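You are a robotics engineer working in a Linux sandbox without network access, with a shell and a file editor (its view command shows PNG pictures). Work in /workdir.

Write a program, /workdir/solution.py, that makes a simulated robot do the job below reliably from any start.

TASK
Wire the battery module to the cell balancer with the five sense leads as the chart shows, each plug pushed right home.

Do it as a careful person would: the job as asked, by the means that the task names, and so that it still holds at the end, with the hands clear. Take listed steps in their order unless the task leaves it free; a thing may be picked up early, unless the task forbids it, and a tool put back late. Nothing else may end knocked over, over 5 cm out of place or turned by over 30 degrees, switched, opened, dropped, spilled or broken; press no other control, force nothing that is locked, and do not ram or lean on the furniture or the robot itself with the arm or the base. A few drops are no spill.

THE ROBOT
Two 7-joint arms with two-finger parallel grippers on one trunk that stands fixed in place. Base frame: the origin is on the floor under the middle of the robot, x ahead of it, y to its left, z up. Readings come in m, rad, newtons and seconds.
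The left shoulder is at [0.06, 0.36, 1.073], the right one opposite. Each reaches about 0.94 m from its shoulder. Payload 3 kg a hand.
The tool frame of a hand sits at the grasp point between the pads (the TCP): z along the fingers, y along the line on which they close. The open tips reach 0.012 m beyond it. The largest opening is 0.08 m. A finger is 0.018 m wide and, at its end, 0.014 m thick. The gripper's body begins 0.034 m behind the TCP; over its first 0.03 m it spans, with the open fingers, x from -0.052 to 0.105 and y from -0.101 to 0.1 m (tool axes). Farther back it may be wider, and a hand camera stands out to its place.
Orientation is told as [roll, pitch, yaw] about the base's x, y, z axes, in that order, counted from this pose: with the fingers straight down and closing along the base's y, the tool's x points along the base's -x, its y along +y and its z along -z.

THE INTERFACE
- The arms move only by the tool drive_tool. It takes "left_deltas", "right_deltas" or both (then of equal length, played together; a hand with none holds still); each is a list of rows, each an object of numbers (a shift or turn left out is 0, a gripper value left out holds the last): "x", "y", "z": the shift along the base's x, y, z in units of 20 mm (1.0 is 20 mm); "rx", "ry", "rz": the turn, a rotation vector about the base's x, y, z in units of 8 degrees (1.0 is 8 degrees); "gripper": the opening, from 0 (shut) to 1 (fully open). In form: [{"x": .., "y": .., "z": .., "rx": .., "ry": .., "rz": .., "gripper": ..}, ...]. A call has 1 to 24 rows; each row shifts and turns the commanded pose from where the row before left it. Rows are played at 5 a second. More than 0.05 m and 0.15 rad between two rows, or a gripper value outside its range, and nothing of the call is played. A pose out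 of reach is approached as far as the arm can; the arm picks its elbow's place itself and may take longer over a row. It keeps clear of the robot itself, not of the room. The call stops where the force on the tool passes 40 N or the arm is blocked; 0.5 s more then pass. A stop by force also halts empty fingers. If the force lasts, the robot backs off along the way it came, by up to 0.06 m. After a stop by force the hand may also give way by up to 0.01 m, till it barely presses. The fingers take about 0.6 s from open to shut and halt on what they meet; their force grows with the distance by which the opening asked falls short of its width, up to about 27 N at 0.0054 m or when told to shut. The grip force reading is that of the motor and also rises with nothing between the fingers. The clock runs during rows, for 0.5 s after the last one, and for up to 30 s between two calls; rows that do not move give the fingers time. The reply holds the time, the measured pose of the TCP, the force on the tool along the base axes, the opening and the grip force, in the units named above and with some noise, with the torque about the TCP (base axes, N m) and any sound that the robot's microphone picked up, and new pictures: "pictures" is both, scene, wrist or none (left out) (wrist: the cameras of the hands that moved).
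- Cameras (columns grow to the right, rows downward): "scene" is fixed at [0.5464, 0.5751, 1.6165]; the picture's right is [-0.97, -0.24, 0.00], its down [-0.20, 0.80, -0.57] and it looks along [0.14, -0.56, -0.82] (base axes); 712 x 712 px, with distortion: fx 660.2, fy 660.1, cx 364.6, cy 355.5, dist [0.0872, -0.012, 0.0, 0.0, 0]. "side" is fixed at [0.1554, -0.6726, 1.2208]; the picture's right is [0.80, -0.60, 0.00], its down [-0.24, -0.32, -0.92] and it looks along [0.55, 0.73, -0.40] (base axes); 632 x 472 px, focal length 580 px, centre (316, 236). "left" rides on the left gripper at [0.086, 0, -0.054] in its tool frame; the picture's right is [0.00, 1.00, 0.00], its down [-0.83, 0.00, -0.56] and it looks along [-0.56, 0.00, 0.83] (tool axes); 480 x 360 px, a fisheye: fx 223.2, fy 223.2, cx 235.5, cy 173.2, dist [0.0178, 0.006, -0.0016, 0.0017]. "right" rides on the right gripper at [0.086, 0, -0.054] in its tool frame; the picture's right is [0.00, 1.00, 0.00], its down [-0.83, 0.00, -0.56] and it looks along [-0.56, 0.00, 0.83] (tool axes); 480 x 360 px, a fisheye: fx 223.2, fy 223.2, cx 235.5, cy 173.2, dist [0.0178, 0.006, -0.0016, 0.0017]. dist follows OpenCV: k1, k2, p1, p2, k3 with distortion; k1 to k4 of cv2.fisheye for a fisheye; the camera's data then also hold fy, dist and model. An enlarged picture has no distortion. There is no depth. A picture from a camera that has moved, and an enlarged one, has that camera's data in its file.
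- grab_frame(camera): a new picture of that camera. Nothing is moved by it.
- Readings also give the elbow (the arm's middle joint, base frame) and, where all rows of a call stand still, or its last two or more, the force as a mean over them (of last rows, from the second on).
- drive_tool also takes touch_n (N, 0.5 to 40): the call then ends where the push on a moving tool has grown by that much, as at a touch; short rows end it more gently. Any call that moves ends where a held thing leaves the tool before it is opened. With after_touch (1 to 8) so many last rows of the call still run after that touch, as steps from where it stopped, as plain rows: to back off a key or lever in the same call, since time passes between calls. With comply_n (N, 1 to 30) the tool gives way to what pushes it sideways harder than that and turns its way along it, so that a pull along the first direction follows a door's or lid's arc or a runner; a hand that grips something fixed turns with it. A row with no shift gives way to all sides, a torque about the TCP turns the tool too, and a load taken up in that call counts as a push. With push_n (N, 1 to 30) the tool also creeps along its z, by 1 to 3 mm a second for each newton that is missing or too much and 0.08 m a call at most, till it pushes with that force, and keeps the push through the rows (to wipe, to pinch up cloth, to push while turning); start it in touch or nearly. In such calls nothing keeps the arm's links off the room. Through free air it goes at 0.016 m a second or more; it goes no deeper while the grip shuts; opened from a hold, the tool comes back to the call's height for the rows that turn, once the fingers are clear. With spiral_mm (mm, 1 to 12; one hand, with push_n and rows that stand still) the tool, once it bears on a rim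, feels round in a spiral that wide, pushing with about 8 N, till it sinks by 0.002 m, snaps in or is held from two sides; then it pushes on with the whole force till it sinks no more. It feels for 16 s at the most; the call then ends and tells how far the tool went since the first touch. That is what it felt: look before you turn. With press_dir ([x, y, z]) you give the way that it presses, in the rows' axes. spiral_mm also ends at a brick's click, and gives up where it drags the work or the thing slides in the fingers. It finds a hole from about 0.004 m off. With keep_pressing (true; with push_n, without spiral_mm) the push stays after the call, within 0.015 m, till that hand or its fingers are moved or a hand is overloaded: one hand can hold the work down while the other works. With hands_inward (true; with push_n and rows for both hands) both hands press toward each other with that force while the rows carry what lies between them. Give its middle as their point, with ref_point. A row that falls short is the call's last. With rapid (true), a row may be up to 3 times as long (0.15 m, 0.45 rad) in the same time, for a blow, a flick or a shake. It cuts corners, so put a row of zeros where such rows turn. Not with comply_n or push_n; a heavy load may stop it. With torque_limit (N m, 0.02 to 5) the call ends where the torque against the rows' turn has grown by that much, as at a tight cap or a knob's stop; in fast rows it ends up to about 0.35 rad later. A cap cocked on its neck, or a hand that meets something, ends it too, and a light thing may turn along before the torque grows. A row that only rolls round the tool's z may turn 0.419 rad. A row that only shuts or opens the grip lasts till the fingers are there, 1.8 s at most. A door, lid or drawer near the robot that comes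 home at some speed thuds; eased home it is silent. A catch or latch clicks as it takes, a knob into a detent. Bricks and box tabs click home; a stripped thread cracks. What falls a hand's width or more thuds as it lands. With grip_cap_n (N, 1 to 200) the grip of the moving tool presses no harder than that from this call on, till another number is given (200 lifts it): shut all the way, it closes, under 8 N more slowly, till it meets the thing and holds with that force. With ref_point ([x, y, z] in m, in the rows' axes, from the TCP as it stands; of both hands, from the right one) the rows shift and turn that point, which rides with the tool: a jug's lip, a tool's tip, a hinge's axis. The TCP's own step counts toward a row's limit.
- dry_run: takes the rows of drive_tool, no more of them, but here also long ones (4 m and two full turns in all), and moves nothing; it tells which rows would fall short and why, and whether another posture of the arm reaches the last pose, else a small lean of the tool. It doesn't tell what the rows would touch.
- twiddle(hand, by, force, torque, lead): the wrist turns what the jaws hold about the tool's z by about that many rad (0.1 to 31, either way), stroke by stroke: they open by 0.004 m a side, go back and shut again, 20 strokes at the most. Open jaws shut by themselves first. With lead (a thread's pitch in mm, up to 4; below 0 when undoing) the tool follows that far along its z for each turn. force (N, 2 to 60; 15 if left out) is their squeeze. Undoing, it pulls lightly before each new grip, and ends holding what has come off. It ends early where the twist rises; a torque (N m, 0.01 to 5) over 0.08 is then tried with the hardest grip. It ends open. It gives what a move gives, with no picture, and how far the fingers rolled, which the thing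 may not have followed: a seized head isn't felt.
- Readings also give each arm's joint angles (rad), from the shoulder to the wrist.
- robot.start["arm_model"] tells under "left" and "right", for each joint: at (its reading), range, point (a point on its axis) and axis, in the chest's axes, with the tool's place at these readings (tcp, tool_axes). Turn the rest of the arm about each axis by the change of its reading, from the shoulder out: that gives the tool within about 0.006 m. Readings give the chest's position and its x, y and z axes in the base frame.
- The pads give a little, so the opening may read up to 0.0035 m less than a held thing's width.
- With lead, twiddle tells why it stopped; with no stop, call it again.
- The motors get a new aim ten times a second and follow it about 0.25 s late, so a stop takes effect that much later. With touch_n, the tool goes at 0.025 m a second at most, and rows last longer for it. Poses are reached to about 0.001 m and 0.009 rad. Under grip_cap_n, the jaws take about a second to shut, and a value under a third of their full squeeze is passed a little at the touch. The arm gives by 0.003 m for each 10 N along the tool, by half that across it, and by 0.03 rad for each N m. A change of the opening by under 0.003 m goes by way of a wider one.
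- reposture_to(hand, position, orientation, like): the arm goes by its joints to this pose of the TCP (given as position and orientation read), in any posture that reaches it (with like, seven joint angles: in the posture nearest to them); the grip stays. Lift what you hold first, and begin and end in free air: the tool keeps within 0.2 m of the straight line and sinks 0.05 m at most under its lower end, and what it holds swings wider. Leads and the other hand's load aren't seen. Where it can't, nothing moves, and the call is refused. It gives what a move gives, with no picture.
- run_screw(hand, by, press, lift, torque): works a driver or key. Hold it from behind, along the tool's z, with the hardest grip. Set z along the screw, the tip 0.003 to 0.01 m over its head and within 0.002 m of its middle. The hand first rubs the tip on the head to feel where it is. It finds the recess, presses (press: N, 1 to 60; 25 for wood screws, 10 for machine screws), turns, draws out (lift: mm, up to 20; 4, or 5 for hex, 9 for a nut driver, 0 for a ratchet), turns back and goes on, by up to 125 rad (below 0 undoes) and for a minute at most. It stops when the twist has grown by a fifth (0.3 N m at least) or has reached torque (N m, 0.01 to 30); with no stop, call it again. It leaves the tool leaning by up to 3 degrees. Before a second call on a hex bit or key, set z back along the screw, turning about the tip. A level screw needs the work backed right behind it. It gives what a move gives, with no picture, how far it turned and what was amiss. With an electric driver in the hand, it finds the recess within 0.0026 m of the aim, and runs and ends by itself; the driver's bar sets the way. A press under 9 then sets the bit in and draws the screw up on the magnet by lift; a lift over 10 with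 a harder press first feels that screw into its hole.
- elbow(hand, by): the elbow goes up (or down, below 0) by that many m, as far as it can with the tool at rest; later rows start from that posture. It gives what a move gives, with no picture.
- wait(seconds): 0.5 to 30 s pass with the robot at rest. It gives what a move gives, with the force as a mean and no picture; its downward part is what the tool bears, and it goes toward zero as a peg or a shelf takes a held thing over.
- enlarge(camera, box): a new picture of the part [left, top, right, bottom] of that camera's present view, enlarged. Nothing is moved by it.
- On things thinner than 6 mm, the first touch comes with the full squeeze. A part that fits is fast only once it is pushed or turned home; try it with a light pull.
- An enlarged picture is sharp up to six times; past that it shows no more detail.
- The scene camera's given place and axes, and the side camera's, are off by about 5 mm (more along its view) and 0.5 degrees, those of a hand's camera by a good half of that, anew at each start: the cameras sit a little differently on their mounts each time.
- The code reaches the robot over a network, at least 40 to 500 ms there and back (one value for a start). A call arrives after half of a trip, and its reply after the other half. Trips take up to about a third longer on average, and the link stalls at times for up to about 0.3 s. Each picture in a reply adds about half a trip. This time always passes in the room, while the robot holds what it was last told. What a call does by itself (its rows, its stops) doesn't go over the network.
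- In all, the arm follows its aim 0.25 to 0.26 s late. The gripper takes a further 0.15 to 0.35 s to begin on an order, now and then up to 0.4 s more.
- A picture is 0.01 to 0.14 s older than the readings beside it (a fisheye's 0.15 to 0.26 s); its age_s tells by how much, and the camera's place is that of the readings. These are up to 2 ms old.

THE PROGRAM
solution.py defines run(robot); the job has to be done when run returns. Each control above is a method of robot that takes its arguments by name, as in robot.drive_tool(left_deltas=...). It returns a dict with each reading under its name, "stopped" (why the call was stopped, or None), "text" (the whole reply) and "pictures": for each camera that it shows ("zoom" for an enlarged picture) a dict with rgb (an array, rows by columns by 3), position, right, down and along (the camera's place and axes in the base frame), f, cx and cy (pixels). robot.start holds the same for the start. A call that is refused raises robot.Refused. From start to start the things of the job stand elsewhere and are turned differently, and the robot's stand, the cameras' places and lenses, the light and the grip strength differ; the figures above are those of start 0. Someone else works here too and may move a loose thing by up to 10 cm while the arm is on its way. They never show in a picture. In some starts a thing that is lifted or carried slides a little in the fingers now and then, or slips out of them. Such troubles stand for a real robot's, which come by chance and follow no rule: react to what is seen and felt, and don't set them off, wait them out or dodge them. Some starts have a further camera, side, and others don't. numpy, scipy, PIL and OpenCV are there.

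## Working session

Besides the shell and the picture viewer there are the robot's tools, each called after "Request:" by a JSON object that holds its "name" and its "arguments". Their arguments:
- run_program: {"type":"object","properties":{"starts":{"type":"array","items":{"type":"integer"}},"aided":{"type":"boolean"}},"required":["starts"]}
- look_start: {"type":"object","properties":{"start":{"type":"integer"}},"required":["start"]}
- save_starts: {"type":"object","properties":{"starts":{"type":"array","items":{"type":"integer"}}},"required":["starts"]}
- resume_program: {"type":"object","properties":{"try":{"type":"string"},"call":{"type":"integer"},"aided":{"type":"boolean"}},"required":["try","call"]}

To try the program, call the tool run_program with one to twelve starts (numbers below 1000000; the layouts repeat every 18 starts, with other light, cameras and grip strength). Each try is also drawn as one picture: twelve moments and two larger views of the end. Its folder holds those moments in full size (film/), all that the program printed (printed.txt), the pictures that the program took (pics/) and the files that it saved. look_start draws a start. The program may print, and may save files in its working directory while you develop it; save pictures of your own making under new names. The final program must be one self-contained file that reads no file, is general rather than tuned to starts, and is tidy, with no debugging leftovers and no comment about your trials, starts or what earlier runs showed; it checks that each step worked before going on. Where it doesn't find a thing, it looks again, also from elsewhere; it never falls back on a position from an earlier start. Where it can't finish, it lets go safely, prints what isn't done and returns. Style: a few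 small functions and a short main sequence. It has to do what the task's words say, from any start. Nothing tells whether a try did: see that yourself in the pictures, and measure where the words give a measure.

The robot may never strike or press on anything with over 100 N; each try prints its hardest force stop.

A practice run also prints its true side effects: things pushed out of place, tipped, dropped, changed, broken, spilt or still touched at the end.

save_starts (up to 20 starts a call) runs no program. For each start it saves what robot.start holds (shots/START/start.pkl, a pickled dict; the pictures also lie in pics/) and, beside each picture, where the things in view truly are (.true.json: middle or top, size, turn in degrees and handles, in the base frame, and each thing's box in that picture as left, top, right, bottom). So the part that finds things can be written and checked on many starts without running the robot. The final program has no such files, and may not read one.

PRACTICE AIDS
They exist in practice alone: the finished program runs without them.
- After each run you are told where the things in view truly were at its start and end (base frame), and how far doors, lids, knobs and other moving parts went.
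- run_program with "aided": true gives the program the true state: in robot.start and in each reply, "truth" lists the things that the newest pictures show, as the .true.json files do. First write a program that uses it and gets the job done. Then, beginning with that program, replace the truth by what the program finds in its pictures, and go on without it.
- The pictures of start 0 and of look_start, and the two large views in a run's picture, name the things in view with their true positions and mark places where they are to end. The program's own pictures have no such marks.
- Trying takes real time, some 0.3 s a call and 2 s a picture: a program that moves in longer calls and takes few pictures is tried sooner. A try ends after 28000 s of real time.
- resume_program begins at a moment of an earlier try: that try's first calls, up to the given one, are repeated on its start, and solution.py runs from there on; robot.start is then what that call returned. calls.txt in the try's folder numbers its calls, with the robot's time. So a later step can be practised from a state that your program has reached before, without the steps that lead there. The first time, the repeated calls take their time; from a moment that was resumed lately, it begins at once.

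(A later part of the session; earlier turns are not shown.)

```bash
cd /workdir && cat src/b_sockets.py src/c_plugs.py
```

```text
# ---------------------------------------------------------------- sockets

@dataclass
class Panel:
    """A row of five sockets; number 0 is the leftmost. Its yaw points into the panel."""
    centre: np.ndarray
    yaw: float

    def socket(self, number):
        return self.centre + (2 - number) * PITCH * heading(self.yaw + 90)

    @property
    def sockets(self):
        return np.array([self.socket(number) for number in range(5)])


def ring_image(pic, device):
    """Brightness, signed so that the rings stand out: dark on the module, light on the balancer."""
    return (-1 if device == 'module' else 1) * np.log(pic['rgb'].astype(np.float32).mean(2) + 10)


def find_panel(pic, device, height=0.79, step=0.002):
    """The rough place of a row of five rings ahead of the camera, or None."""
    xs = pic['position'][0] + np.arange(0.12, 0.48, step)
    ys = pic['position'][1] + np.arange(-0.35, 0.35, step)
    grid = np.stack(np.meshgrid(xs, ys, [height], indexing='ij'), -1)[:, :, 0]
    image = ring_image(pic, device)
    spokes = [np.array([0, np.cos(a), np.sin(a)]) * RING for a in np.arange(8) * np.pi / 4]
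    contrast = [sample(pic, image, grid + 0.6 * s) - sample(pic, image, grid + 1.5 * s) for s in spokes]
    contrast = np.sort(contrast, 0)[:4].mean(0)
    best = (0.2, None)
    for yaw in range(-16, 17, 2):
        five = np.array([ndimage.shift(contrast, heading(yaw + 90)[:2] * k * PITCH / step, order=1)
                         for k in range(-2, 3)])
        score = (five.min(0) + five.mean(0)) / 2
        i, j = np.unravel_index(score.argmax(), score.shape)
        if score[i, j] > best[0]:
            best = (score[i, j], Panel(grid[i, j], yaw))
    return best[1]


def ring_pixels(pic, device, panel, step=0.00012):
    """The pixels of the five rings' middles, each sought near where the panel puts it."""
    span, inner = np.arange(-170, 171) * step, np.arange(-92, 93) * step
    radius = np.hypot(*np.meshgrid(inner, inner)) - RING
    template = (-radius * np.exp(-(radius / 0.0008) ** 2 / 2)).astype(np.float32)
    across, image, found = heading(panel.yaw + 90), ring_image(pic, device), []
    for socket in panel.sockets:
        grid = socket + span[:, None, None] * UP + span[None, :, None] * across
        match = cv2.matchTemplate(sample(pic, image, grid), template, cv2.TM_CCOEFF)
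        found.append(grid[92:-92, 92:-92][np.unravel_index(match.argmax(), match.shape)])
    return project(pic, np.array(found))


def fit_panel(pics, device, panel):
    """The panel and the camera's mounting error that explain all views, and what is left over (pixels)."""
    def misses(v):
        sockets = Panel(v[:3], v[3]).sockets
        return np.ravel([project(remounted(pic, v[4:]), sockets) - uv for pic, uv in zip(pics, seen)])

    v = np.r_[panel.centre, panel.yaw, np.zeros(6)]
    for _ in range(2):
        seen = [ring_pixels(remounted(pic, v[4:]), device, Panel(v[:3], v[3])) for pic in pics]
        v = optimize.least_squares(lambda v: np.r_[misses(v) / 0.4, v[4:7] / 0.004, v[7:] / 0.008], v,
                                   loss='soft_l1', x_scale=[1e-3] * 3 + [1] + [1e-3] * 6).x
    return Panel(v[:3], v[3]), v[4:], np.median(abs(misses(v)))


# ---------------------------------------------------------------- colours and the chart

def ramp(value, low, high):
    return np.clip((value - low) / (high - low), 0, 1).astype(np.float32)


def tints(rgb):
    """Redness and blueness against green, and brightness, all as logarithms."""
    r, g, b = np.moveaxis(np.log(rgb.astype(np.float32) + 6), -1, 0)
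    return r - g, b - g, np.log(rgb.mean(-1, dtype=np.float32) + 6)


def colour_maps(pic):
    """For each lead colour, how much (0 to 1) each pixel has it, judged against the mat around it."""
    red, blue, light = tints(cv2.GaussianBlur(pic['rgb'], (0, 0), 0.6))
    mat = np.log(MAT[[0, 2]])
    for reach in (0.25, 0.12, 0.08):
        on_mat = (np.hypot(red - mat[0], blue - mat[1]) < reach) & (red + blue < -0.25)
        if on_mat.any():
            mat = np.median(red[on_mat]), np.median(blue[on_mat])
    usual = np.median(light[on_mat] if on_mat.any() else light)
    weight = (on_mat & (light > usual - 0.6)).astype(np.float32)
    total, count = (cv2.blur(layer, (91, 91)) for layer in ((light - usual) * weight, weight))
    red, blue, light = red - mat[0], blue - mat[1], light - usual - total / (count + 0.02)
    plain = ramp(np.maximum(abs(red - blue), red - 0.15), 0.45, 0.25)
    grey = ramp(np.minimum(red, blue + 0.03), 0.05, 0.14)
    return {'black': np.maximum(ramp(light, -0.4, -0.85), grey * ramp(light, 0.2, 0)) * plain,
            'white': grey * ramp(light, -0.45, -0.25) * plain,
            'yellow': ramp(-blue, 0.2, 0.7) * ramp(red + blue, 0.6, 0.3),
            'blue': ramp(blue - red, 0.25, 0.65),
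            'red': ramp(red, 0.35, 0.95) * ramp(red + blue, 0.3, 0.6),
            'mat': ramp(np.hypot(red, blue), 0.18, 0.1)}


def coloured(pic):
    """The picture with its colour maps, these kept to the bench: the floor is as grey as some plugs."""
    maps = colour_maps(pic)
    mat, bench = ndimage.binary_opening(maps['mat'] > 0.7, iterations=3), np.zeros_like(maps['mat'])
    if mat.any():
        cv2.fillConvexPoly(bench, cv2.convexHull(np.argwhere(mat.T)), 1)
    return {**pic, 'maps': {name: share * bench for name, share in maps.items()}, 'bench': bench}


def read_chart(pic, distance=0.5):
    """The colours of the chart's rows from the top down, or None. The yellow bar gives their shape."""
    maps, best = colour_maps(pic), (0.4, None)
    plain = 1 - np.max([maps[colour] for colour in COLOURS[2:]], 0)
    blobs, count = ndimage.label(ndimage.binary_fill_holes(maps['yellow'] > 0.5))
    for blob in range(1, count + 1):
        v, u = np.nonzero(blobs == blob)
        if not 400 < len(u) < 20000:
            continue
        light = tints(pic['rgb'])[2]
        light -= np.median(light[v, u])
        maps.update(black=ramp(light, -0.4, -0.7) * plain, white=ramp(light, 0.05, 0.2) * plain)
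        rays = np.column_stack([(u - pic['cx']) / pic['f'], (v - pic['cy']) / pic['f'], u * 0 + 1]) @ pic['axes'].T
        bar = pic['position'] + rays * distance / rays[:, :1]
        midline = abs(bar[:, 2] - np.polyval(np.polyfit(bar[:, 1], bar[:, 2], 1), bar[:, 1])) < 0.002
        for pitch in np.arange(0.02, 0.06, 0.001):
            rows = bar + np.arange(4, -5, -1)[:, None, None] * pitch * UP
            on_paper = ramp(np.median(sample(pic, light, rows[:, midline] - pitch / 2 * UP), 1), 0.05, 0.2)
            lettered = sample(pic, light, rows).std(1) > 0.08
            share = np.array([sample(pic, maps[colour], rows).mean(1) * on_paper * lettered for colour in COLOURS]).T
            for five in (share[first:first + 5] for first in range(5)):
                if len(set(five.argmax(1))) == 5 and five.max(1).min() > best[0]:
                    best = (five.max(1).min(), [COLOURS[i] for i in five.argmax(1)])
    return best[1]


# ---------------------------------------------------------------- plugs

@dataclass
class Plug:
    """A plug's colour, the middle of its body, the way that its pin points and how much lies over it."""
    colour: str
    centre: np.ndarray
    yaw: float
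    rise: float = 0.0
    roll: float = 0.0
    cover: float = 0.0

    def at(self, offset):
        return self.centre + np.asarray(offset) @ frame(self.yaw, self.rise).T

    @property
    def parts(self):
        """The cores of its body and of the sleeve behind it, without their rounded skin."""
        c, s, _ = heading(self.roll)
        return self.at(CUBE * (BODY - 2 * ROUND) @ [[1, 0, 0], [0, c, s], [0, -s, c]]), self.at(SLEEVE)


def in_sight(pic, points, solids):
    """Which points the camera sees against the bench, past the fingers or between them, clear of the solids."""
    right, down, along = np.moveaxis((points - pic['position']) @ pic['axes'], -1, 0)
    seen = (sample(pic, pic['bench'], points) > 0.99) & ((down < 0.25 * along) | (abs(right) < 0.03 * along))
    for solid in solids:
        seen &= ~solid.hides(pic['position'], points)
    return seen


class Window:
    """What a picture shows of a plug's colour, on a plane through the plug that faces the camera."""
    GRID = np.mgrid[-45:46, -45:46].reshape(2, -1).T * 0.0008

    def __init__(self, pic, plug, solids):
        self.eye, ray = pic['position'], plug.centre - pic['position']
        self.depth = np.linalg.norm(ray)
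        self.axes = frame(np.degrees(np.arctan2(ray[1], ray[0])), np.degrees(np.arcsin(ray[2] / self.depth)))
        self.blur = max(0.0007, 1.2 * self.depth / pic['f'])
        behind = self.eye + 1.5 * (ray + self.GRID @ self.axes[:, 1:].T)
        shares = {colour: sample(pic, pic['maps'][colour], behind) for colour in COLOURS}
        self.shown, self.seen = shares.pop(plug.colour), in_sight(pic, behind, solids)
        self.foreign = (np.max(list(shares.values()), 0) - self.shown).clip(0)
        self.weight = self.seen * (1 - np.max([shares.get(colour, 0 * self.shown) for colour in COLOURS[2:]], 0))

    def outside(self, plug, cells=slice(None)):
        """How far the cells lie outside the outlines of the plug's body and of its sleeve."""
        distances = []
        for corners in plug.parts:
            seen = (corners - self.eye) @ self.axes
            seen = seen[:, 1:] * self.depth / seen[:, :1]
            hull = seen[cv2.convexHull(seen.astype(np.float32), returnPoints=False).ravel()]
            normals = (np.roll(hull, -1, 0) - hull) @ [[0, -1], [1, 0]]
            normals /= np.linalg.norm(normals, axis=1, keepdims=True) + 1e-12
            distances.append((normals @ self.GRID[cells].T - (hull * normals).sum(1)[:, None]).max(0))
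        return np.array(distances) - ROUND

    def misses(self, plug, cells, swell):
        drawn = 0.5 - 0.5 * np.tanh((self.outside(plug, cells).min(0) - swell) / self.blur)
        return (drawn - self.shown[cells]) * self.weight[cells]


def fit_plug(pics, plug, spread, solids):
    """The plug moved, within a spread (along, across, up, yaw, rise, roll), till its outline fits all
    the pictures; and the mismatch that is left."""
    def moved(v):
        v = v[:6] * spread
        return Plug(plug.colour, plug.at(v[:3]), wrap(plug.yaw + v[3]), plug.rise + v[4], plug.roll + v[5])

    def misses(v):
        return np.concatenate([w.misses(moved(v), cells, v[6] * 0.0002) for w, cells in zip(windows, near)] + [v])

    windows, v = [Window(pic, plug, solids) for pic in pics], np.zeros(7)
    for band in (0.008, 0.004):
        near = [np.flatnonzero(window.outside(moved(v))[0] < band) for window in windows]
        fit = optimize.least_squares(misses, v, method='lm', max_nfev=70)
        v = fit.x
    found, counted = moved(v), sum(np.sum(w.weight[cells] ** 2) for w, cells in zip(windows, near))
    found.cover = min(np.average(w.foreign, weights=(w.outside(found).min(0) < -0.0005) + 1e-9) for w in windows)
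    return found, np.sqrt((np.sum(fit.fun[:-7] ** 2) + 5) / (counted + 5))


def best_fit(pics, guesses, spread, solids):
    """The best of the fits from several guesses, or None if none is good."""
    fits = [fit_plug(pics, guess, spread, solids) for guess in guesses]
    found, mismatch = min(fits, key=lambda fit: fit[1])
    NOTE('fit', found, np.array([fit[1] for fit in fits]).round(2))
    return found if mismatch < 0.3 else None


def pin_down(pics, plug, top, solids):
    """The plug's whole pose from close pictures taken from two sides, or None if it is not there."""
    grid = np.mgrid[-0.04:0.04:0.002, -0.04:0.04:0.002, 0.007:0.05:0.003].reshape(3, 40, -1).T + [*plug.centre[:2], top]
    score = -8 * np.linalg.norm(grid - plug.centre, axis=-1)
    for pic in pics:
        width = 0.005 * pic['f'] / np.linalg.norm(plug.centre - pic['position'])
        score += sample(pic, cv2.GaussianBlur(pic['maps'][plug.colour], (0, 0), width), grid)
    thickest = grid[np.unravel_index(score.argmax(), score.shape)]
    guesses = [plug] + [Plug(plug.colour, thickest, plug.yaw, 0, roll) for roll in (0, 60, -60)]
    return best_fit(pics, guesses, [0.008, 0.008, 0.006, 15, 10, 20], solids)


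def tail(pic, image, plug):
    """How plainly a sleeve and a lead leave the plug's rear (0 to 2)."""
    sleeve = plug.at(np.outer(np.linspace(-0.019, -0.026, 8), [1, 0, 0]))
    fan = sleeve[-1] + np.array([np.outer(np.linspace(0.004, 0.024, 12), -heading(plug.yaw + turn) - 0.1 * UP)
                                 for turn in range(-48, 49, 6)])
    return sample(pic, image, sleeve).mean() + sample(pic, image, fan).mean(1).max()


def patches_like_plugs(footprint, step):
    """Cells of a view from above where a body-sized patch stands alone, each with its direction."""
    cells, scores = np.mgrid[-10:11, -10:11] * step, []
    for yaw in range(0, 180, 15):
        along, across = abs(np.tensordot(frame(yaw)[:2, :2].T, cells, 1))
        body, sides = (along < 0.013) & (across < 0.0045), (along < 0.013) & (abs(across - 0.012) < 0.002)
        scores.append(cv2.filter2D(footprint, -1, body / body.sum() - 1.2 * sides / sides.sum()))
    score, best = np.max(scores, 0), np.argmax(scores, 0)
    peaks = np.argwhere((score > 0.45) & (score == ndimage.maximum_filter(score, 13))).tolist()
    return [(i, j, 15 * best[i, j]) for i, j in sorted(peaks, key=lambda peak: -score[tuple(peak)])[:4]]


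def find_plugs(pic, middle, size, solids, colours=COLOURS, step=0.002):
    """The plugs that lie on a patch of the bench."""
    xs, ys = (np.arange(-half, half, step) for half in np.divide(size, 2))
    grid = middle + np.stack(np.meshgrid(xs, ys, [0.0], indexing='ij'), -1)[:, :, 0]
    maps, found = pic['maps'], []
    seen = in_sight(pic, grid + 0.007 * UP, solids)
    for colour in colours:
        image = maps[colour]
        footprint = np.minimum(*(sample(pic, image, grid + z * UP) for z in (0.002, 0.013))) * seen
        for i, j, yaw in patches_like_plugs(footprint, step):
            plug = Plug(colour, grid[i, j] + BODY[2] / 2 * UP, yaw)
            for _ in range(2):
                ways = [Plug(colour, plug.centre, plug.yaw + turn) for turn in (0, 180)]
                tails = [tail(pic, image, way) for way in ways]
                plug, mismatch = fit_plug([pic], ways[np.argmax(tails)], [0.005, 0.005, 0.0003, 15, 1, 3], solids)
            if (mismatch < 0.27 and min(tails) < min(1.4, max(tails) - 0.3)
                    and all(solid.distance(plug.centre) > 0.007 for solid in solids)):
                found.append((mismatch, plug))
    plugs = []
    for _, plug in sorted(found, key=lambda pair: pair[0]):
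        plug.m = _
        if all(np.linalg.norm(other.centre - plug.centre) > 0.011 for other in plugs):
            plugs.append(plug)
    return plugs
```

```bash
cd /workdir && cat src/d_plan.py
```

```text
# ---------------------------------------------------------------- what is known of the bench

@dataclass
class Bench:
    """Each hand measures the panels that it serves, for each arm has small errors of its own."""
    panels: dict = field(default_factory=dict)      # (hand, device): Panel
    chart: list = field(default_factory=list)       # the colour for each socket number
    home: set = field(default_factory=set)          # (device, number) of the plugs that are in
    loose: list = field(default_factory=list)
    views: list = field(default_factory=list)
    failures: Counter = field(default_factory=Counter)

    def panel(self, device, hand=None):
        return self.panels.get((hand, device)) or self.panels[SERVED_BY[device], device]

    def top(self, hand):
        return self.panel(SERVES[hand]).centre[2] - SOCKET_HEIGHT

    @property
    def front(self):
        """The x of the panels' faces."""
        return min(self.panel(device).sockets[:, 0].min() for device in SHAPES)

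    @property
    def devices(self):
        return [Solid(self.panel(d).centre, self.panel(d).yaw, *box) for d in SHAPES for box in SHAPES[d]]

    def solids(self, columns=False):
        """The devices and the plugs that are in; as columns, these also fill the room under them."""
        low, high = (-0.043, -0.007, -0.05 if columns else -0.007), (0, 0.007, 0.007)
        return self.devices + [Solid(self.panel(d).socket(n), self.panel(d).yaw, low, high) for d, n in self.home]

    def bare(self, points):
        """How far each point is seen to be bare mat (0 to 1)."""
        return np.max([sample(pic, pic['maps']['mat'], points) for pic in self.views], 0)


# ---------------------------------------------------------------- planning

@dataclass
class Grasp:
    """A hand's place at a plug, and how far the hand is turned from the plug once it has shut."""
    hand: str
    place: np.ndarray
    opening: float
    turn: float
    style: tuple


@lru_cache
def hand_points(opening):
    """Points on the fingers and on the rest of the hand, in the tool's axes."""
    def skin(low, high, step):
        grid = np.stack(np.meshgrid(*(np.linspace(a, b, int((b - a) / step) + 2) for a, b in zip(low, high))), -1)
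        return grid[((grid == low) | (grid == high)).any(-1)]

    finger = np.vstack([skin((-0.009, 0, -0.006), (0.009, 0.014, 0.012), 0.004),
                        skin((-0.01, 0, -0.034), (0.01, 0.024, -0.006), 0.008)]) + [0, opening / 2, 0]
    return np.vstack([finger, finger * [1, -1, 1], *(skin(*box, 0.012) for box in HAND_BOXES)])


def clearance(place, opening, solids):
    points = place[:3] + hand_points(opening) @ (frame(*place[3:]) @ DOWN).T
    return min((solid.distance(points).min() for solid in solids), default=1.0)


def in_reach(hand, place, spare=0.01):
    """Whether the arm gets there without being stretched straight or winding its wrist to the stop."""
    fingers = frame(*place[3:]) @ -UP
    arm = place[:3] - 0.21 * fingers - SHOULDER * [1, SIDE[hand], 1]
    along = arm @ fingers
    stretch = np.hypot(np.linalg.norm(arm - along * fingers) - 0.088, along)
    return stretch < 0.72 - spare and -135 < SIDE[hand] * place[3] < 125


def usual_hold(place, colour='', roll=0):
    """The plug as it should lie in the fingers of a hand at that place."""
    at_tcp = Plug(colour, place[:3], place[3], place[4] - TILT, roll)
    return replace(at_tcp, centre=at_tcp.at([BEHIND, 0, BODY[2] / 2 - grasp_height(TILT)]))


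def socket_place(panel, number, gap, hold=None):
    """The hand's place with the plug's pin on the socket's axis and its body this far from the panel.

    hold is a place of the hand and the plug as it was seen in the fingers there.
    """
    place, plug = hold or (np.zeros(5), usual_hold(np.zeros(5)))
    tilt = np.clip(place[4] - plug.rise, 9, 26)
    pin = (plug.at([BODY[0] / 2 + PIN, 0, 0]) - place[:3]) @ frame(*place[3:])
    tcp = panel.socket(number) - (gap - PIN) * heading(panel.yaw) - frame(panel.yaw, tilt) @ pin
    return np.array([*tcp, panel.yaw, tilt])


def grasp_height(tilt):
    """The TCP's height over the bench when the fingertips leave their gap."""
    return TIP_GAP + np.array([0.012, 0.009]) @ abs(heading(tilt)[:2])


def grasps(bench, plug, hand, styles):
    """The ways, of those styles (twist, tilt, shift), in which the hand can come down on the plug."""
    fixed = bench.solids(columns=True)
    others = [Solid(other.centre, other.yaw, (-0.026, -0.006, -0.05), (0.024, 0.006, 0.007))
              for other in bench.loose if 0.011 < np.linalg.norm(other.centre - plug.centre) < 0.15]
    width = max(BODY[1:] @ abs(heading(plug.roll)[:2]), BODY[1])
    for style in styles:
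        twist, tilt, shift = style
        turn = 180 * round(twist / 180)
        level, askew, _ = abs(heading(twist - turn))
        opening = round((width + 0.024 * askew) / level + 0.01, 3)
        yaw = plug.yaw + twist
        tcp = plug.at([shift, 0, grasp_height(tilt) - BODY[2] / 2])
        tcp += np.tan(np.radians(tilt)) * 0.01 * (heading(plug.yaw + turn) - heading(yaw))
        tilt = np.clip(tilt + plug.rise * heading(twist)[0], -42, 28)
        place = np.array([*tcp[:2], max(tcp[2], bench.top(hand) + grasp_height(tilt)), wrap(yaw), tilt])
        if (in_reach(hand, place) and clearance(place, opening, fixed) > 0.004
                and clearance(place, opening, others) > 0):
            yield Grasp(hand, place, opening, turn, style)


def direct_grasp(bench, plug, device, number):
    """A grasp from which the plug can go straight into its socket, or None."""
    hands = [hand for hand in (SERVED_BY[device], OTHER[SERVED_BY[device]]) if (hand, device) in bench.panels
             and in_reach(hand, socket_place(bench.panel(device), number, 0), 0.025)]
    return next((grasp for hand in hands for grasp in grasps(bench, plug, hand, PLUGGING)), None)


def any_grasp(bench, plug):
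    """A grasp that is good for carrying, or None."""
    hands = sorted(HANDS, key=lambda hand: -SIDE[hand] * plug.centre[1])
    return next((grasp for hand in hands for grasp in grasps(bench, plug, hand, CARRYING)), None)


def open_ends(bench):
    """The loose plug meant for each empty socket, as far as it has been seen."""
    ends = {}
    for number, colour in enumerate(bench.chart):
        plugs = sorted([plug for plug in bench.loose if plug.colour == colour][:2], key=lambda plug: -plug.centre[1])
        empty = [(device, number) for device in SHAPES if (device, number) not in bench.home]
        middle = np.mean([bench.panel(device).socket(number)[1] for device in SHAPES])
        if len(plugs) == 1 and plugs[0].centre[1] < middle:
            empty.reverse()
        ends.update(zip(empty, plugs))
    return ends


def distance_to_line(point, a, b):
    share = np.clip((point - a)[:2] @ (b - a)[:2] / ((b - a)[:2] @ (b - a)[:2] + 1e-9), 0, 1)
    return np.linalg.norm((a + share * (b - a) - point)[:2])


def free_spot(bench, grasp, wish, anchor, yaws):
    """A place for the hand, near a wish, at which the held plug comes to lie on bare mat, its lead
    neither taut from the anchor nor across other plugs."""
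    hand, spots = grasp.hand, []
    patch = np.stack(np.mgrid[-0.04:0.031:0.005, -0.03:0.031:0.004, 0:1], -1).reshape(-1, 3) * [1, 1, 0]
    weight = np.exp(-(patch[:, 0] / 0.025) ** 2 - (patch[:, 1] / 0.015) ** 2)
    for out, aside, yaw in product(np.arange(0.12, 0.25, 0.008), np.arange(-0.16, 0.17, 0.02), yaws):
        plug = Plug('', np.array([bench.front - out, wish[1] + aside, bench.top(hand)]), yaw)
        place = np.array([*plug.at([grasp.style[2], 0, grasp_height(grasp.style[1])]),
                          wrap(yaw + grasp.turn), grasp.style[1]])
        clutter = 1 - np.average(bench.bare(plug.at(patch)), weights=weight)
        off_bench = 1 - bench.bare(plug.centre - [0.035, 0, 0] + patch * [0.1, 2, 0]).max()
        crowding = sum(max(0, 0.06 - np.linalg.norm(other.centre - plug.centre))
                       + max(0, 0.02 - distance_to_line(other.centre, plug.centre, anchor)) for other in bench.loose)
        tension = max(0, np.linalg.norm(plug.centre - anchor) - (LEAD - 0.04))
        if in_reach(hand, place):
            spots.append((4 * clutter + 5 * off_bench + 30 * crowding + 20 * tension
                          + 4 * np.linalg.norm((plug.centre - wish)[:2]), place))
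    if not spots:
        raise Trouble('there is no place to lay the plug')
    return min(spots, key=lambda spot: spot[0])[1]


def haul_route(bench, grasp, far):
    """Places, high over the bench, that draw the far plug away from the devices; and where it then lies."""
    side, goal = np.sign(grasp.place[1] - far.centre[1]), min(bench.front - 0.1, far.centre[0] - 0.03)
    for span in np.arange(0.22, 0.45, 0.03):
        end, x = far.centre[:2].copy(), goal - 0.12
        tcp = np.array([x, end[1] + side * np.sqrt(max(span ** 2 - (end[0] - x) ** 2, 0))])
        route = [tcp.copy()]
        while end[0] > goal:
            tcp[1] += side * 0.005
            end = tcp + (end - tcp) * min(1, span / np.linalg.norm(end - tcp))
        height = bench.top(grasp.hand) + np.sqrt((LEAD - 0.03) ** 2 - span ** 2)
        route = [np.array([*at, height, wrap(side * 70 + grasp.turn), min(grasp.place[4], 0)]) for at in route + [tcp]]
        if all(in_reach(grasp.hand, place, 0.025) for place in route):
            return route, np.array([*end, far.centre[2]])
    raise Trouble('the lead cannot be drawn out')
```

```bash
cd /workdir && cat src/e_act.py; cat dev/devwrap.py dev/tail.py dev/x1.py dev/lg.sh dev/use.py
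```

```text
# ---------------------------------------------------------------- moving about

def raised(place, by):
    return place + [0, 0, by, 0, 0]


def travel(rig, bench, hand, goal, first=(), **options):
    """Go to a place over the leads, if need be by the lane before the devices; the other hand makes room."""
    lane, height = bench.front - 0.13, bench.top(hand) + 0.1
    start, end = np.array(first[-1] if first else rig.place(hand)), np.array(goal)
    start[2], end[2] = max(start[2], height), max(end[2], height)
    route = [start, end]
    if min(clearance(at, OPENING, bench.solids()) for at in np.linspace(start, end, 12)[1:-1]) < 0.012:
        route[1:1] = [np.r_[min(at[0], lane), at[1:]] for at in route]
    aside = rig.place(OTHER[hand])
    if SIDE[hand] * (goal[1] - aside[1]) < 0.3:
        rig.go(OTHER[hand], [min(aside[0], lane - 0.05), goal[1] - SIDE[hand] * 0.36, *aside[2:]])
    rig.go(hand, *first, *route, goal, **options)


def lookout(bench, hand):
    x, y, z = bench.panel(SERVES[hand]).centre
    return np.array([x - 0.18, y + SIDE[hand] * 0.1, z + 0.14, 0, 10])


def survey(rig, bench):
    """Both hands look over their halves of the bench for loose plugs."""
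    for hand in HANDS:
        if np.linalg.norm(rig.place(hand)[:3] - lookout(bench, hand)[:3]) > 0.01:
            travel(rig, bench, hand, lookout(bench, hand), rest=1)
    bench.views, bench.loose, sightings = [coloured(rig.look(hand)) for hand in HANDS], [], []
    for hand, pic in zip(HANDS, bench.views):
        middle = np.array([bench.front - 0.06, pic['position'][1], bench.top(hand)])
        sightings += [(np.linalg.norm(plug.centre - pic['position']), plug)
                      for plug in find_plugs(pic, middle, (0.44, 0.7), bench.solids())]
    for _, plug in sorted(sightings, key=lambda sighting: sighting[0]):
        if all(other.colour != plug.colour or np.linalg.norm(other.centre - plug.centre) > 0.03
               for other in bench.loose):
            bench.loose.append(plug)


# ---------------------------------------------------------------- measuring the devices

def measure_panel(rig, bench, devices):
    """Each hand named views its device from three sides, which also tells how its camera is mounted."""
    pics = {hand: [] for hand in devices}
    for back, out, up, yaw, tilt in (0.1, 0.07, 0.095, -35, 18), (0.1, -0.035, 0.095, 25, 18), (0.09, 0.03, 0.19, 0, -3):
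        rig.move({hand: [[*bench.panel(device).centre + [-back, SIDE[hand] * out, up], SIDE[hand] * yaw, tilt]]
                  for hand, device in devices.items()}, rest=2)
        for hand, device in devices.items():
            rig.error[hand] = np.zeros(6)
            pics[hand].append(rig.look(hand, bench.panel(device).sockets, 0.025))
    for hand, device in devices.items():
        bench.panels[hand, device], rig.error[hand], mismatch = fit_panel(pics[hand], device, bench.panel(device))
        NOTE(hand, device, bench.panels[hand, device], rig.error[hand] * 1e3, mismatch)


def locate_devices(rig, bench):
    for x, y in (0.59, 0.12), (0.55, 0.25), (0.55, -0.02):
        rig.move({hand: [[x, y + SIDE[hand] * 0.2, 0.93, 0, 10]] for hand in HANDS}, rest=1, opening=OPENING)
        bench.panels = {(hand, SERVES[hand]): find_panel(rig.look(hand), SERVES[hand]) for hand in HANDS}
        if all(bench.panels.values()):
            break
    else:
        raise Trouble('the sockets were not found')
    measure_panel(rig, bench, SERVES)
    if not in_reach('right', socket_place(bench.panel('balancer'), 0, 0), 0.03):
        rig.go('right', lookout(bench, 'right') - [0, 0.2, 0, 0, 0])
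        measure_panel(rig, bench, {'left': 'balancer'})


def look_at_chart(rig, bench):
    x, y, z = bench.panel('balancer').centre
    for aside, up in (-0.03, 0.3), (-0.15, 0.34), (0.06, 0.38):
        travel(rig, bench, 'right', np.array([x - 0.16, y + aside, z + up, 0, 35]), rest=1)
        bench.chart = read_chart(rig.look('right', [x + 0.26, y, z + 0.11], 0.3))
        if bench.chart:
            return
    raise Trouble('the chart could not be read')


# ---------------------------------------------------------------- handling plugs

def check_held(rig, hand):
    if not rig.holds_plug(hand):
        raise Trouble('the plug is not in the fingers as it should be')


def look_closely(rig, bench, plug, grasp):
    """The plug as it is seen from two sides."""
    hand, above = grasp.hand, raised(grasp.place, 0.08)
    across = min((heading(above[3] + turn) for turn in (90, -90)), key=lambda way: way[0])
    pics = []
    for place in (above + [*0.06 * across + 0.03 * UP, 0, -8], above):
        travel(rig, bench, hand, place, opening=grasp.opening, rest=2)
        pics.append(coloured(rig.look(hand, plug.centre, 0.06)))
    seen = pin_down(pics, plug, bench.top(hand), bench.solids())
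    CHECK(rig, seen, plug)
    if seen is None:
        raise Trouble('the plug is no longer where it was')
    return seen


def pick(rig, bench, socket, plug, grasp, styles):
    """Take a plug and lift it. Returns the grasp as made."""
    hand, seen = grasp.hand, look_closely(rig, bench, plug, grasp)
    if seen.cover > 0.06 and not bench.failures[socket]:
        raise Trouble('a lead lies over the plug')
    bench.loose = [other for other in bench.loose if other is not plug]
    grasp = next(grasps(bench, seen, hand, [grasp.style, *styles]), None)
    if grasp is None:
        raise Trouble('there is no room for the hand at the plug')
    SPOIL(grasp)
    rig.go(hand, raised(grasp.place, 0.05), raised(grasp.place, 0.018), opening=grasp.opening, rest=1)
    rig.settle(hand, raised(grasp.place, 0.018))
    rig.move({hand: [grasp.place]}, touch_n=6)
    if rig.place(hand)[2] > grasp.place[2] + 0.004:
        raise Trouble('something lies under the fingers')
    rig.grip(hand, 0)
    check_held(rig, hand)
    rig.go(hand, raised(grasp.place, 0.02), grasp.place + [*0.06 * UP - 0.012 * heading(seen.yaw), 0, 0])
    check_held(rig, hand)
    return grasp


def lay_down(rig, bench, hand, place):
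    travel(rig, bench, hand, raised(place, 0.02))
    check_held(rig, hand)
    rig.move({hand: [raised(place, 0.0005)]}, touch_n=4)
    let_go(rig, hand)


def let_go(rig, hand):
    rig.grip(hand, OPENING)
    rig.go(hand, raised(rig.place(hand), 0.05))


def shift(rig, bench, socket, plug, grasp, far, haul):
    """Move a plug to a free spot; with haul, first draw the lead's far plug away from the devices."""
    grasp, anchor = pick(rig, bench, socket, plug, grasp, CARRYING), far.centre
    side, wish = SIDE[SERVED_BY[socket[0]]], plug.centre
    if haul:
        route, anchor = haul_route(bench, grasp, far)
        NOTE('haul', route, anchor)
        travel(rig, bench, grasp.hand, route[0])
        rig.go(grasp.hand, route[1], step=0.025)
        PEEK(rig, OTHER[grasp.hand])
        bench.loose, wish = [other for other in bench.loose if other is not far], anchor + [0, side * LEAD, 0]
    lay_down(rig, bench, grasp.hand, free_spot(bench, grasp, wish, anchor, (side * 80, side * 60)))


def look_in_hand(rig, bench, hand, colour, socket):
    """Tip the held plug toward the mat before its socket and see how it lies in the fingers."""
    panel = bench.panel(socket[0], hand)
    travel(rig, bench, hand, np.array([*panel.socket(socket[1]) + [-0.14, 0, 0.05], panel.yaw, -12]), rest=1)
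    check_held(rig, hand)
    place = rig.place(hand)
    usual = usual_hold(place, colour, 90 * (rig.now[hand + '_gripper_width'] > 0.012))
    guesses = [replace(usual, rise=usual.rise + off) for off in (0, 12, -12)]
    seen = best_fit([coloured(rig.look(hand, usual.centre, 0.04))], guesses, [0.001, 0.001, 0.004, 0.3, 10, 0.3], [])
    HELD(rig, hand, usual, seen)
    return place, seen or usual


def press(rig, hand, panel, **options):
    """Push the held plug toward the panel. Tells whether it has snapped in."""
    rig.drive({hand: [{}] * (2 if options else 8)}, push_n=18, press_dir=heading(panel.yaw).tolist(), **options)
    return any('snap' in line for line in rig.heard)


def insert(rig, hand, panel, number, hold):
    """Feel the pin into its socket and push it home; if it binds, let it straighten in a slack grip."""
    rig.go(hand, raised(socket_place(panel, number, 0.04, hold), 0.03), socket_place(panel, number, 0.028, hold), rest=1)
    check_held(rig, hand)
    rig.heard.clear()
    home = press(rig, hand, panel, spiral_mm=5)
    NOTE('depth', (rig.place(hand) - socket_place(panel, number, 0, hold)) * [1e3, 1e3, 1e3, 1, 1], home)
    gap = (socket_place(panel, number, 0, hold) - rig.place(hand))[:3] @ heading(panel.yaw)
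    if not home and gap < 0.009:
        rig.grip(hand, 0, grip_cap_n=3)
        rig.move({hand: [socket_place(panel, number, gap - 0.001)]})
        rig.grip(hand, 0, grip_cap_n=200)
        home = press(rig, hand, panel, spiral_mm=2) or press(rig, hand, panel)
        NOTE('depth2', (rig.place(hand) - socket_place(panel, number, 0, hold)) * [1e3, 1e3, 1e3, 1, 1], home)
    if not home:
        rig.go(hand, rig.place(hand) - [*0.03 * heading(panel.yaw), 0, 0])
    return home


def plug_in(rig, bench, socket, plug, grasp):
    hand, (device, number) = grasp.hand, socket
    panel, side = bench.panel(device, hand), SIDE[SERVED_BY[device]]
    grasp = pick(rig, bench, socket, plug, grasp, PLUGGING)
    for _ in range(2):
        if insert(rig, hand, panel, number, look_in_hand(rig, bench, hand, plug.colour, socket)):
            bench.home.add(socket)
            return let_go(rig, hand)
    wish, anchor = panel.socket(number) + [[-0.12, side * 0.04, 0], [-0.2, -side * 0.1, 0]]
    lay_down(rig, bench, hand, free_spot(bench, grasp, wish, anchor, (side * 30, side * 60)))
    raise Trouble('the plug did not go home')


def doubtful_plugs(rig, bench):
    """The sockets whose plugs, seen from above, do not sit against the panel, each with its gap."""
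    doubts = {}
    for hand, device in SERVES.items():
        panel, side = bench.panel(device), SIDE[hand]
        travel(rig, bench, hand, np.array([*panel.centre + [-0.09, side * 0.08, 0.14], side * 90, 0]), rest=2)
        pic = coloured(rig.look(hand, panel.sockets - [0.02, 0, 0], 0.04))
        for number in sorted(n for d, n in bench.home if d == device):
            seated = Plug(bench.chart[number], panel.socket(number) - BODY[0] / 2 * heading(panel.yaw), panel.yaw)
            seen = best_fit([pic], [replace(seated, roll=roll) for roll in (0, 60, -60)],
                            [0.005, 0.001, 0.0002, 1, 1, 20], bench.devices)
            gap = (seated.centre - seen.centre) @ heading(panel.yaw) if seen else 0.003
            NOTE('gap', device, number, round(gap * 1e3, 1))
            if gap > 0.0015:
                doubts[device, number] = gap
    return doubts


# ---------------------------------------------------------------- the job

def plugging_cost(bench, socket, ends, far):
    """Inner sockets are filled first, and no lead is to be pulled taut or laid over other loose plugs."""
    device, number = socket
    side, at = SIDE[SERVED_BY[device]], bench.panel(device).socket(number)
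    inward = sum(d == device and side * (n - number) > 0 for d, n in ends)
    fenced = sum(s[0] == device and s != socket and side * (p.centre[1] - at[1]) < 0.03 for s, p in ends.items())
    taut = max(0, np.linalg.norm(far.centre - at + [0.06, 0, 0]) - (LEAD - 0.08))
    return 0.6 * inward + 0.5 * fenced + 10 * taut + 20 * min(ends[socket].cover, 0.1)


def next_step(bench):
    """What to do now, as (socket, action, arguments), or None. Hemmed-in plugs are freed first."""
    ends = open_ends(bench)
    direct = {socket: direct_grasp(bench, plug, *socket) for socket, plug in ends.items()}
    carry = {socket: direct[socket] or any_grasp(bench, plug) for socket, plug in ends.items()}
    steps = []
    for socket, plug in ends.items():
        mate = (SERVES[OTHER[SERVED_BY[socket[0]]]], socket[1])
        far = ends.get(mate) or Plug(plug.colour, bench.panel(mate[0]).socket(mate[1]), 0)
        if direct[socket]:
            steps.append((5 + plugging_cost(bench, socket, ends, far), socket, plug_in, (plug, direct[socket])))
        elif carry[socket]:
            haul = mate in ends and not carry[mate]
            steps.append((plug.centre[0] + 10 * plug.cover, socket, shift, (plug, carry[socket], far, haul)))
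        elif carry.get(mate):
            steps.append((plug.centre[0] + 10 * far.cover, mate, shift, (far, carry[mate], plug, True)))
    NOTE('ends', *(f'{s[0][0]}{s[1]}({1e3 * (bench.front - p.centre[0]):.0f},{1e3 * (p.centre[1] - bench.panel(s[0]).socket(s[1])[1]):.0f},{p.yaw:.0f}){direct[s].style[0] if direct[s] else "c" if carry[s] else "X"}{"" if p.cover < 0.02 else f"/{p.cover:.2f}"}' for s, p in ends.items()))
    steps = [step for step in steps if bench.failures[step[1]] < 4]
    return min(steps, key=lambda step: step[0] + 1.5 * bench.failures[step[1]])[1:] if steps else None


def wire_up(rig, bench):
    for _ in range(24):
        survey(rig, bench)
        step = next_step(bench)
        if step is None:
            return
        socket, action, arguments = step
        NOTE('STEP', socket, action.__name__, arguments[1].hand, arguments[1].style, arguments[3:])
        try:
            action(rig, bench, socket, *arguments)
        except Trouble as trouble:
            NOTE('TROUBLE', trouble)
            bench.failures[socket] += 1
            let_go(rig, arguments[1].hand)


def run(robot):
    rig, bench = Rig(robot), Bench()
    locate_devices(rig, bench)
    look_at_chart(rig, bench)
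    wire_up(rig, bench)
    print(doubtful_plugs(rig, bench))
    print(len(bench.home), dict(bench.failures))

import pickle, time
class Spy:
    """Development only: logs every call and keeps the pictures."""
    def __init__(s, robot):
        s._r = robot; s.start = robot.start; s.Refused = robot.Refused; s.n = 0; s.tag = ''; s.truth = None; s.last = robot.start
        s.log = open('log.txt', 'w')
    def note(s, *a):
        s.log.write(' '.join(str(x) for x in a) + '\n'); s.log.flush()
    def __getattr__(s, name):
        f = getattr(s._r, name)
        def call(**kw):
            r = f(**kw); s.n += 1
            if 'left_position' in r: s.last = r
            if r.get('pictures'): s.truth = r.get('truth')
            if r.get('pictures'):
                pickle.dump((r, s.last), open(f'p{s.n:03d}.pkl', 'wb')); s.note(s.n, name, kw.get('camera'), kw.get('box'))
            elif 'left_position' in r:
                hs = [h for h in HANDS if h + '_deltas' in kw] or HANDS
                extra = [l for l in r['text'].split('\n') if not l.startswith(('left', 'right', 'chest', 'time_s'))]
                for h in hs:
                    o = np.degrees(r[h + '_orientation']).round(1)
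                    s.note(s.n, r['time_s'], name[:5], h[0], len(kw.get(h + '_deltas', [])), r[h + '_position'], o.tolist(), 'F', r[h + '_contact_force'], 'w', r[h + '_gripper_width'], 'q', np.round(r[h + '_joint angles'], 1).tolist(), *extra)
            else: s.note(s.n, name, r['text'].replace('\n', ' | '))
            return r
        return call
np.set_printoptions(precision=4, suppress=True, linewidth=200)
_run = run
def NOTE(*a): SPY.note('#', *(f'{x.colour}{(x.centre*1e3).round(1)} y{x.yaw:.1f} p{x.rise:.1f} r{x.roll:.0f} c{x.cover:.2f}' if isinstance(x, Plug) else x for x in a))
def PEEK(rig, hand, held=False):
    if held:
        p, axes = rig.pose(hand); rig.look(hand, p + axes @ [0, 0, 0.01], 0.035)
    else: rig.look(hand)
    t = SPY.truth
    if t: SPY.note('# truth', [(x['name'][:3], x['centre'], x['yaw'], x.get('tilt')) for x in t if 'plug' in x['name'] and (not held or np.linalg.norm(x['centre'] - rig.pose(hand)[0]) < 0.03)])
def CHECK(rig, seen, plug):
    NOTE('guess', plug)
    t = SPY.truth
    if t: SPY.note('# true', [(x['centre'], x['yaw'], x.get('tilt')) for x in t if 'plug' in x['name'] and plug.colour in x['name'] and np.linalg.norm(x['centre'] - plug.centre) < 0.1])
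def SPOIL(grasp): pass
def HELD(rig, hand, usual, seen):
    t = [(x['centre'], x.get('tilt')) for x in SPY.truth or [] if 'plug' in x['name'] and np.linalg.norm(x['centre'] - usual.centre) < 0.03]
    NOTE('held', usual.colour, 'seen', seen and ((seen.centre - usual.centre) @ frame(usual.yaw, usual.rise) * 1e3).round(1), seen and round(seen.rise - usual.rise, 1),
         'true', [(((c - usual.at([0.002, 0, 0])) @ frame(usual.yaw, usual.rise) * 1e3).round(1), round(k - 90 - usual.rise, 1)) for c, k in t])
def run(robot):
    global SPY
    SPY = Spy(robot)
    _run(SPY)
ERRS = [8, -10, 0, -15, 5, -6, 10]
COUNT = [0]
def SPOIL(grasp):
    if grasp.style[1] == TILT and PLUG[0]:
        e = ERRS[COUNT[0] % len(ERRS)]; COUNT[0] += 1
        grasp.place[4] += e; grasp.place[2] += grasp_height(grasp.place[4]) - grasp_height(TILT); NOTE('spoil', e)
PLUG = [False]
_plug_in = plug_in
def plug_in(*a):
    PLUG[0] = True
    try: _plug_in(*a)
    finally: PLUG[0] = False
#!/bin/bash
# lg.sh run : the notes of a run, shortened
grep '^#' /workdir/runs/$1/log.txt | sed 's/^# //; s/np.float64//g; s/array//g; s/  */ /g' | grep -v '^guess\|Panel' | cut -c1-${2:-200}
import sys,glob,json,pickle,time,os
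sys.path.insert(0,'/workdir/dev')
from mont import mont
for f in sorted(glob.glob('/workdir/src/*.py')): exec(compile(open(f).read(),f,'exec'))
np.set_printoptions(precision=3,suppress=True,linewidth=200)
def pic_of(f):
    r=pickle.load(open(f,'rb'))[0]; return with_axes(list(r['pictures'].values())[0])
def truth(n):
    T={}
    for f in glob.glob(f'/workdir/shots/{n%18}/pics/*.true.json'):
        for t in json.load(open(f))['things']:
            if 'plug' in t['name']: T[(t['name'].split()[0],tuple(t['centre']))]=t
    return T
def NOTE(*a): print(*(f'{x.colour}{(x.centre*1e3).round(1)} y{x.yaw:.1f} p{x.rise:.1f} r{x.roll:.0f} c{x.cover:.2f}' if isinstance(x, Plug) else x for x in a))
```

Request:
{"name": "run_program", "arguments": {"starts": [55,57], "aided": true}}

```text
start 55: the program ran to its end; ended at 568 s after 293 calls; force stops 0; side effects: none; picture: runs/012_start55/film.png
truly, at the start (base frame, m): black sense lead middle [0.713, 0.302, 0.742]; black plug middle [0.77, 0.568, 0.747], turned 168.0 degrees; black plug middle [0.655, 0.036, 0.747], turned 168.0 degrees; white sense lead middle [0.592, 0.32, 0.742]; white plug middle [0.593, 0.588, 0.747], turned -180.0 degrees; white plug middle [0.592, 0.062, 0.747], turned 155.0 degrees; yellow sense lead middle [0.757, 0.173, 0.742]; yellow plug middle [0.716, 0.441, 0.747], turned -164.0 degrees; yellow plug middle [0.776, -0.098, 0.747], turned -176.0 degrees; blue sense lead middle [0.568, 0.229, 0.743]; blue plug middle [0.613, 0.493, 0.747], turned 175.0 degrees; blue plug middle [0.566, -0.035, 0.747], turned 180.0 degrees; red sense lead middle [0.703, 0.057, 0.743]; red plug middle [0.708, 0.329, 0.747], turned -179.0 degrees; red plug middle [0.677, -0.213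, 0.747], turned 173.0 degrees
truly, at the end (base frame, m): black sense lead middle [0.663, 0.32, 0.759]; black plug middle [0.76, 0.455, 0.79], turned -38.0 degrees; black plug middle [0.76, 0.155, 0.79], turned -90.0 degrees; white sense lead middle [0.643, 0.286, 0.758]; white plug middle [0.76, 0.415, 0.79], turned 90.0 degrees; white plug middle [0.76, 0.115, 0.79], turned -90.0 degrees; yellow sense lead middle [0.657, 0.199, 0.756]; yellow plug middle [0.759, 0.375, 0.79], turned 90.0 degrees; yellow plug middle [0.76, 0.075, 0.79], turned -90.0 degrees; blue sense lead middle [0.638, 0.192, 0.761]; blue plug middle [0.76, 0.335, 0.79], turned 90.0 degrees; blue plug middle [0.76, 0.035, 0.79], turned -90.0 degrees; red sense lead middle [0.637, 0.141, 0.761]; red plug middle [0.76, 0.295, 0.79], turned -178.0 degrees; red plug middle [0.76, -0.005, 0.79], turned -90.0 degrees; wiring chart middle [1.016, -0.008, 0.902], turned -110.0 degrees
{('module', 2): 0.003, ('module', 4): 0.003, ('balancer', 0): 0.003}
10 {}

start 57: the program ran to its end; ended at 546 s after 284 calls; force stops 1, the hardest at 40 N; side effects: none; picture: runs/012_start57/film.png
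truly, at the start (base frame, m): black sense lead middle [0.662, 0.159, 0.743]; black plug middle [0.684, 0.427, 0.747], turned 174.0 degrees; black plug middle [0.638, -0.108, 0.747], turned 176.0 degrees; white sense lead middle [0.615, 0.254, 0.742]; white plug middle [0.637, 0.525, 0.747], turned 175.0 degrees; white plug middle [0.592, -0.017, 0.747], turned 175.0 degrees; yellow sense lead middle [0.754, 0.092, 0.742]; yellow plug middle [0.74, 0.363, 0.747], turned -177.0 degrees; yellow plug middle [0.769, -0.18, 0.747], turned -177.0 degrees; blue sense lead middle [0.628, 0.085, 0.743]; blue plug middle [0.639, 0.355, 0.747], turned 178.0 degrees; blue plug middle [0.618, -0.186, 0.747], turned 172.0 degrees; red sense lead middle [0.633, -0.008, 0.742]; red plug middle [0.69, 0.257, 0.747], turned 170.0 degrees; red plug middle [0.576, -0.274, 0.747], turned 168.0 degrees
truly, at the end (base frame, m): black sense lead middle [0.644, 0.194, 0.758]; black plug middle [0.76, 0.355, 0.79], turned 90.0 degrees; black plug middle [0.76, 0.055, 0.79], turned -90.0 degrees; white sense lead middle [0.64, 0.179, 0.753]; white plug middle [0.748, 0.307, 0.747], turned 51.0 degrees; white plug middle [0.76, 0.015, 0.79], turned -90.0 degrees; yellow sense lead middle [0.618, 0.18, 0.752]; yellow plug middle [0.526, 0.334, 0.647], turned 98.0 degrees; yellow plug middle [0.757, -0.025, 0.79], turned -85.0 degrees; blue sense lead middle [0.645, 0.102, 0.76]; blue plug middle [0.76, 0.235, 0.79], turned 90.0 degrees; blue plug middle [0.76, -0.065, 0.79], turned -90.0 degrees; red sense lead middle [0.65, 0.021, 0.764]; red plug middle [0.76, 0.195, 0.79], turned -90.0 degrees; red plug middle [0.76, -0.105, 0.79], turned -87.0 degrees; wiring chart middle [0.994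, -0.177, 0.902], turned -115.0 degrees
{('module', 4): 0.003, ('balancer', 0): 0.003, ('balancer', 2): 0.003}
8 {('module', 4): 1, ('module', 1): 1}
```

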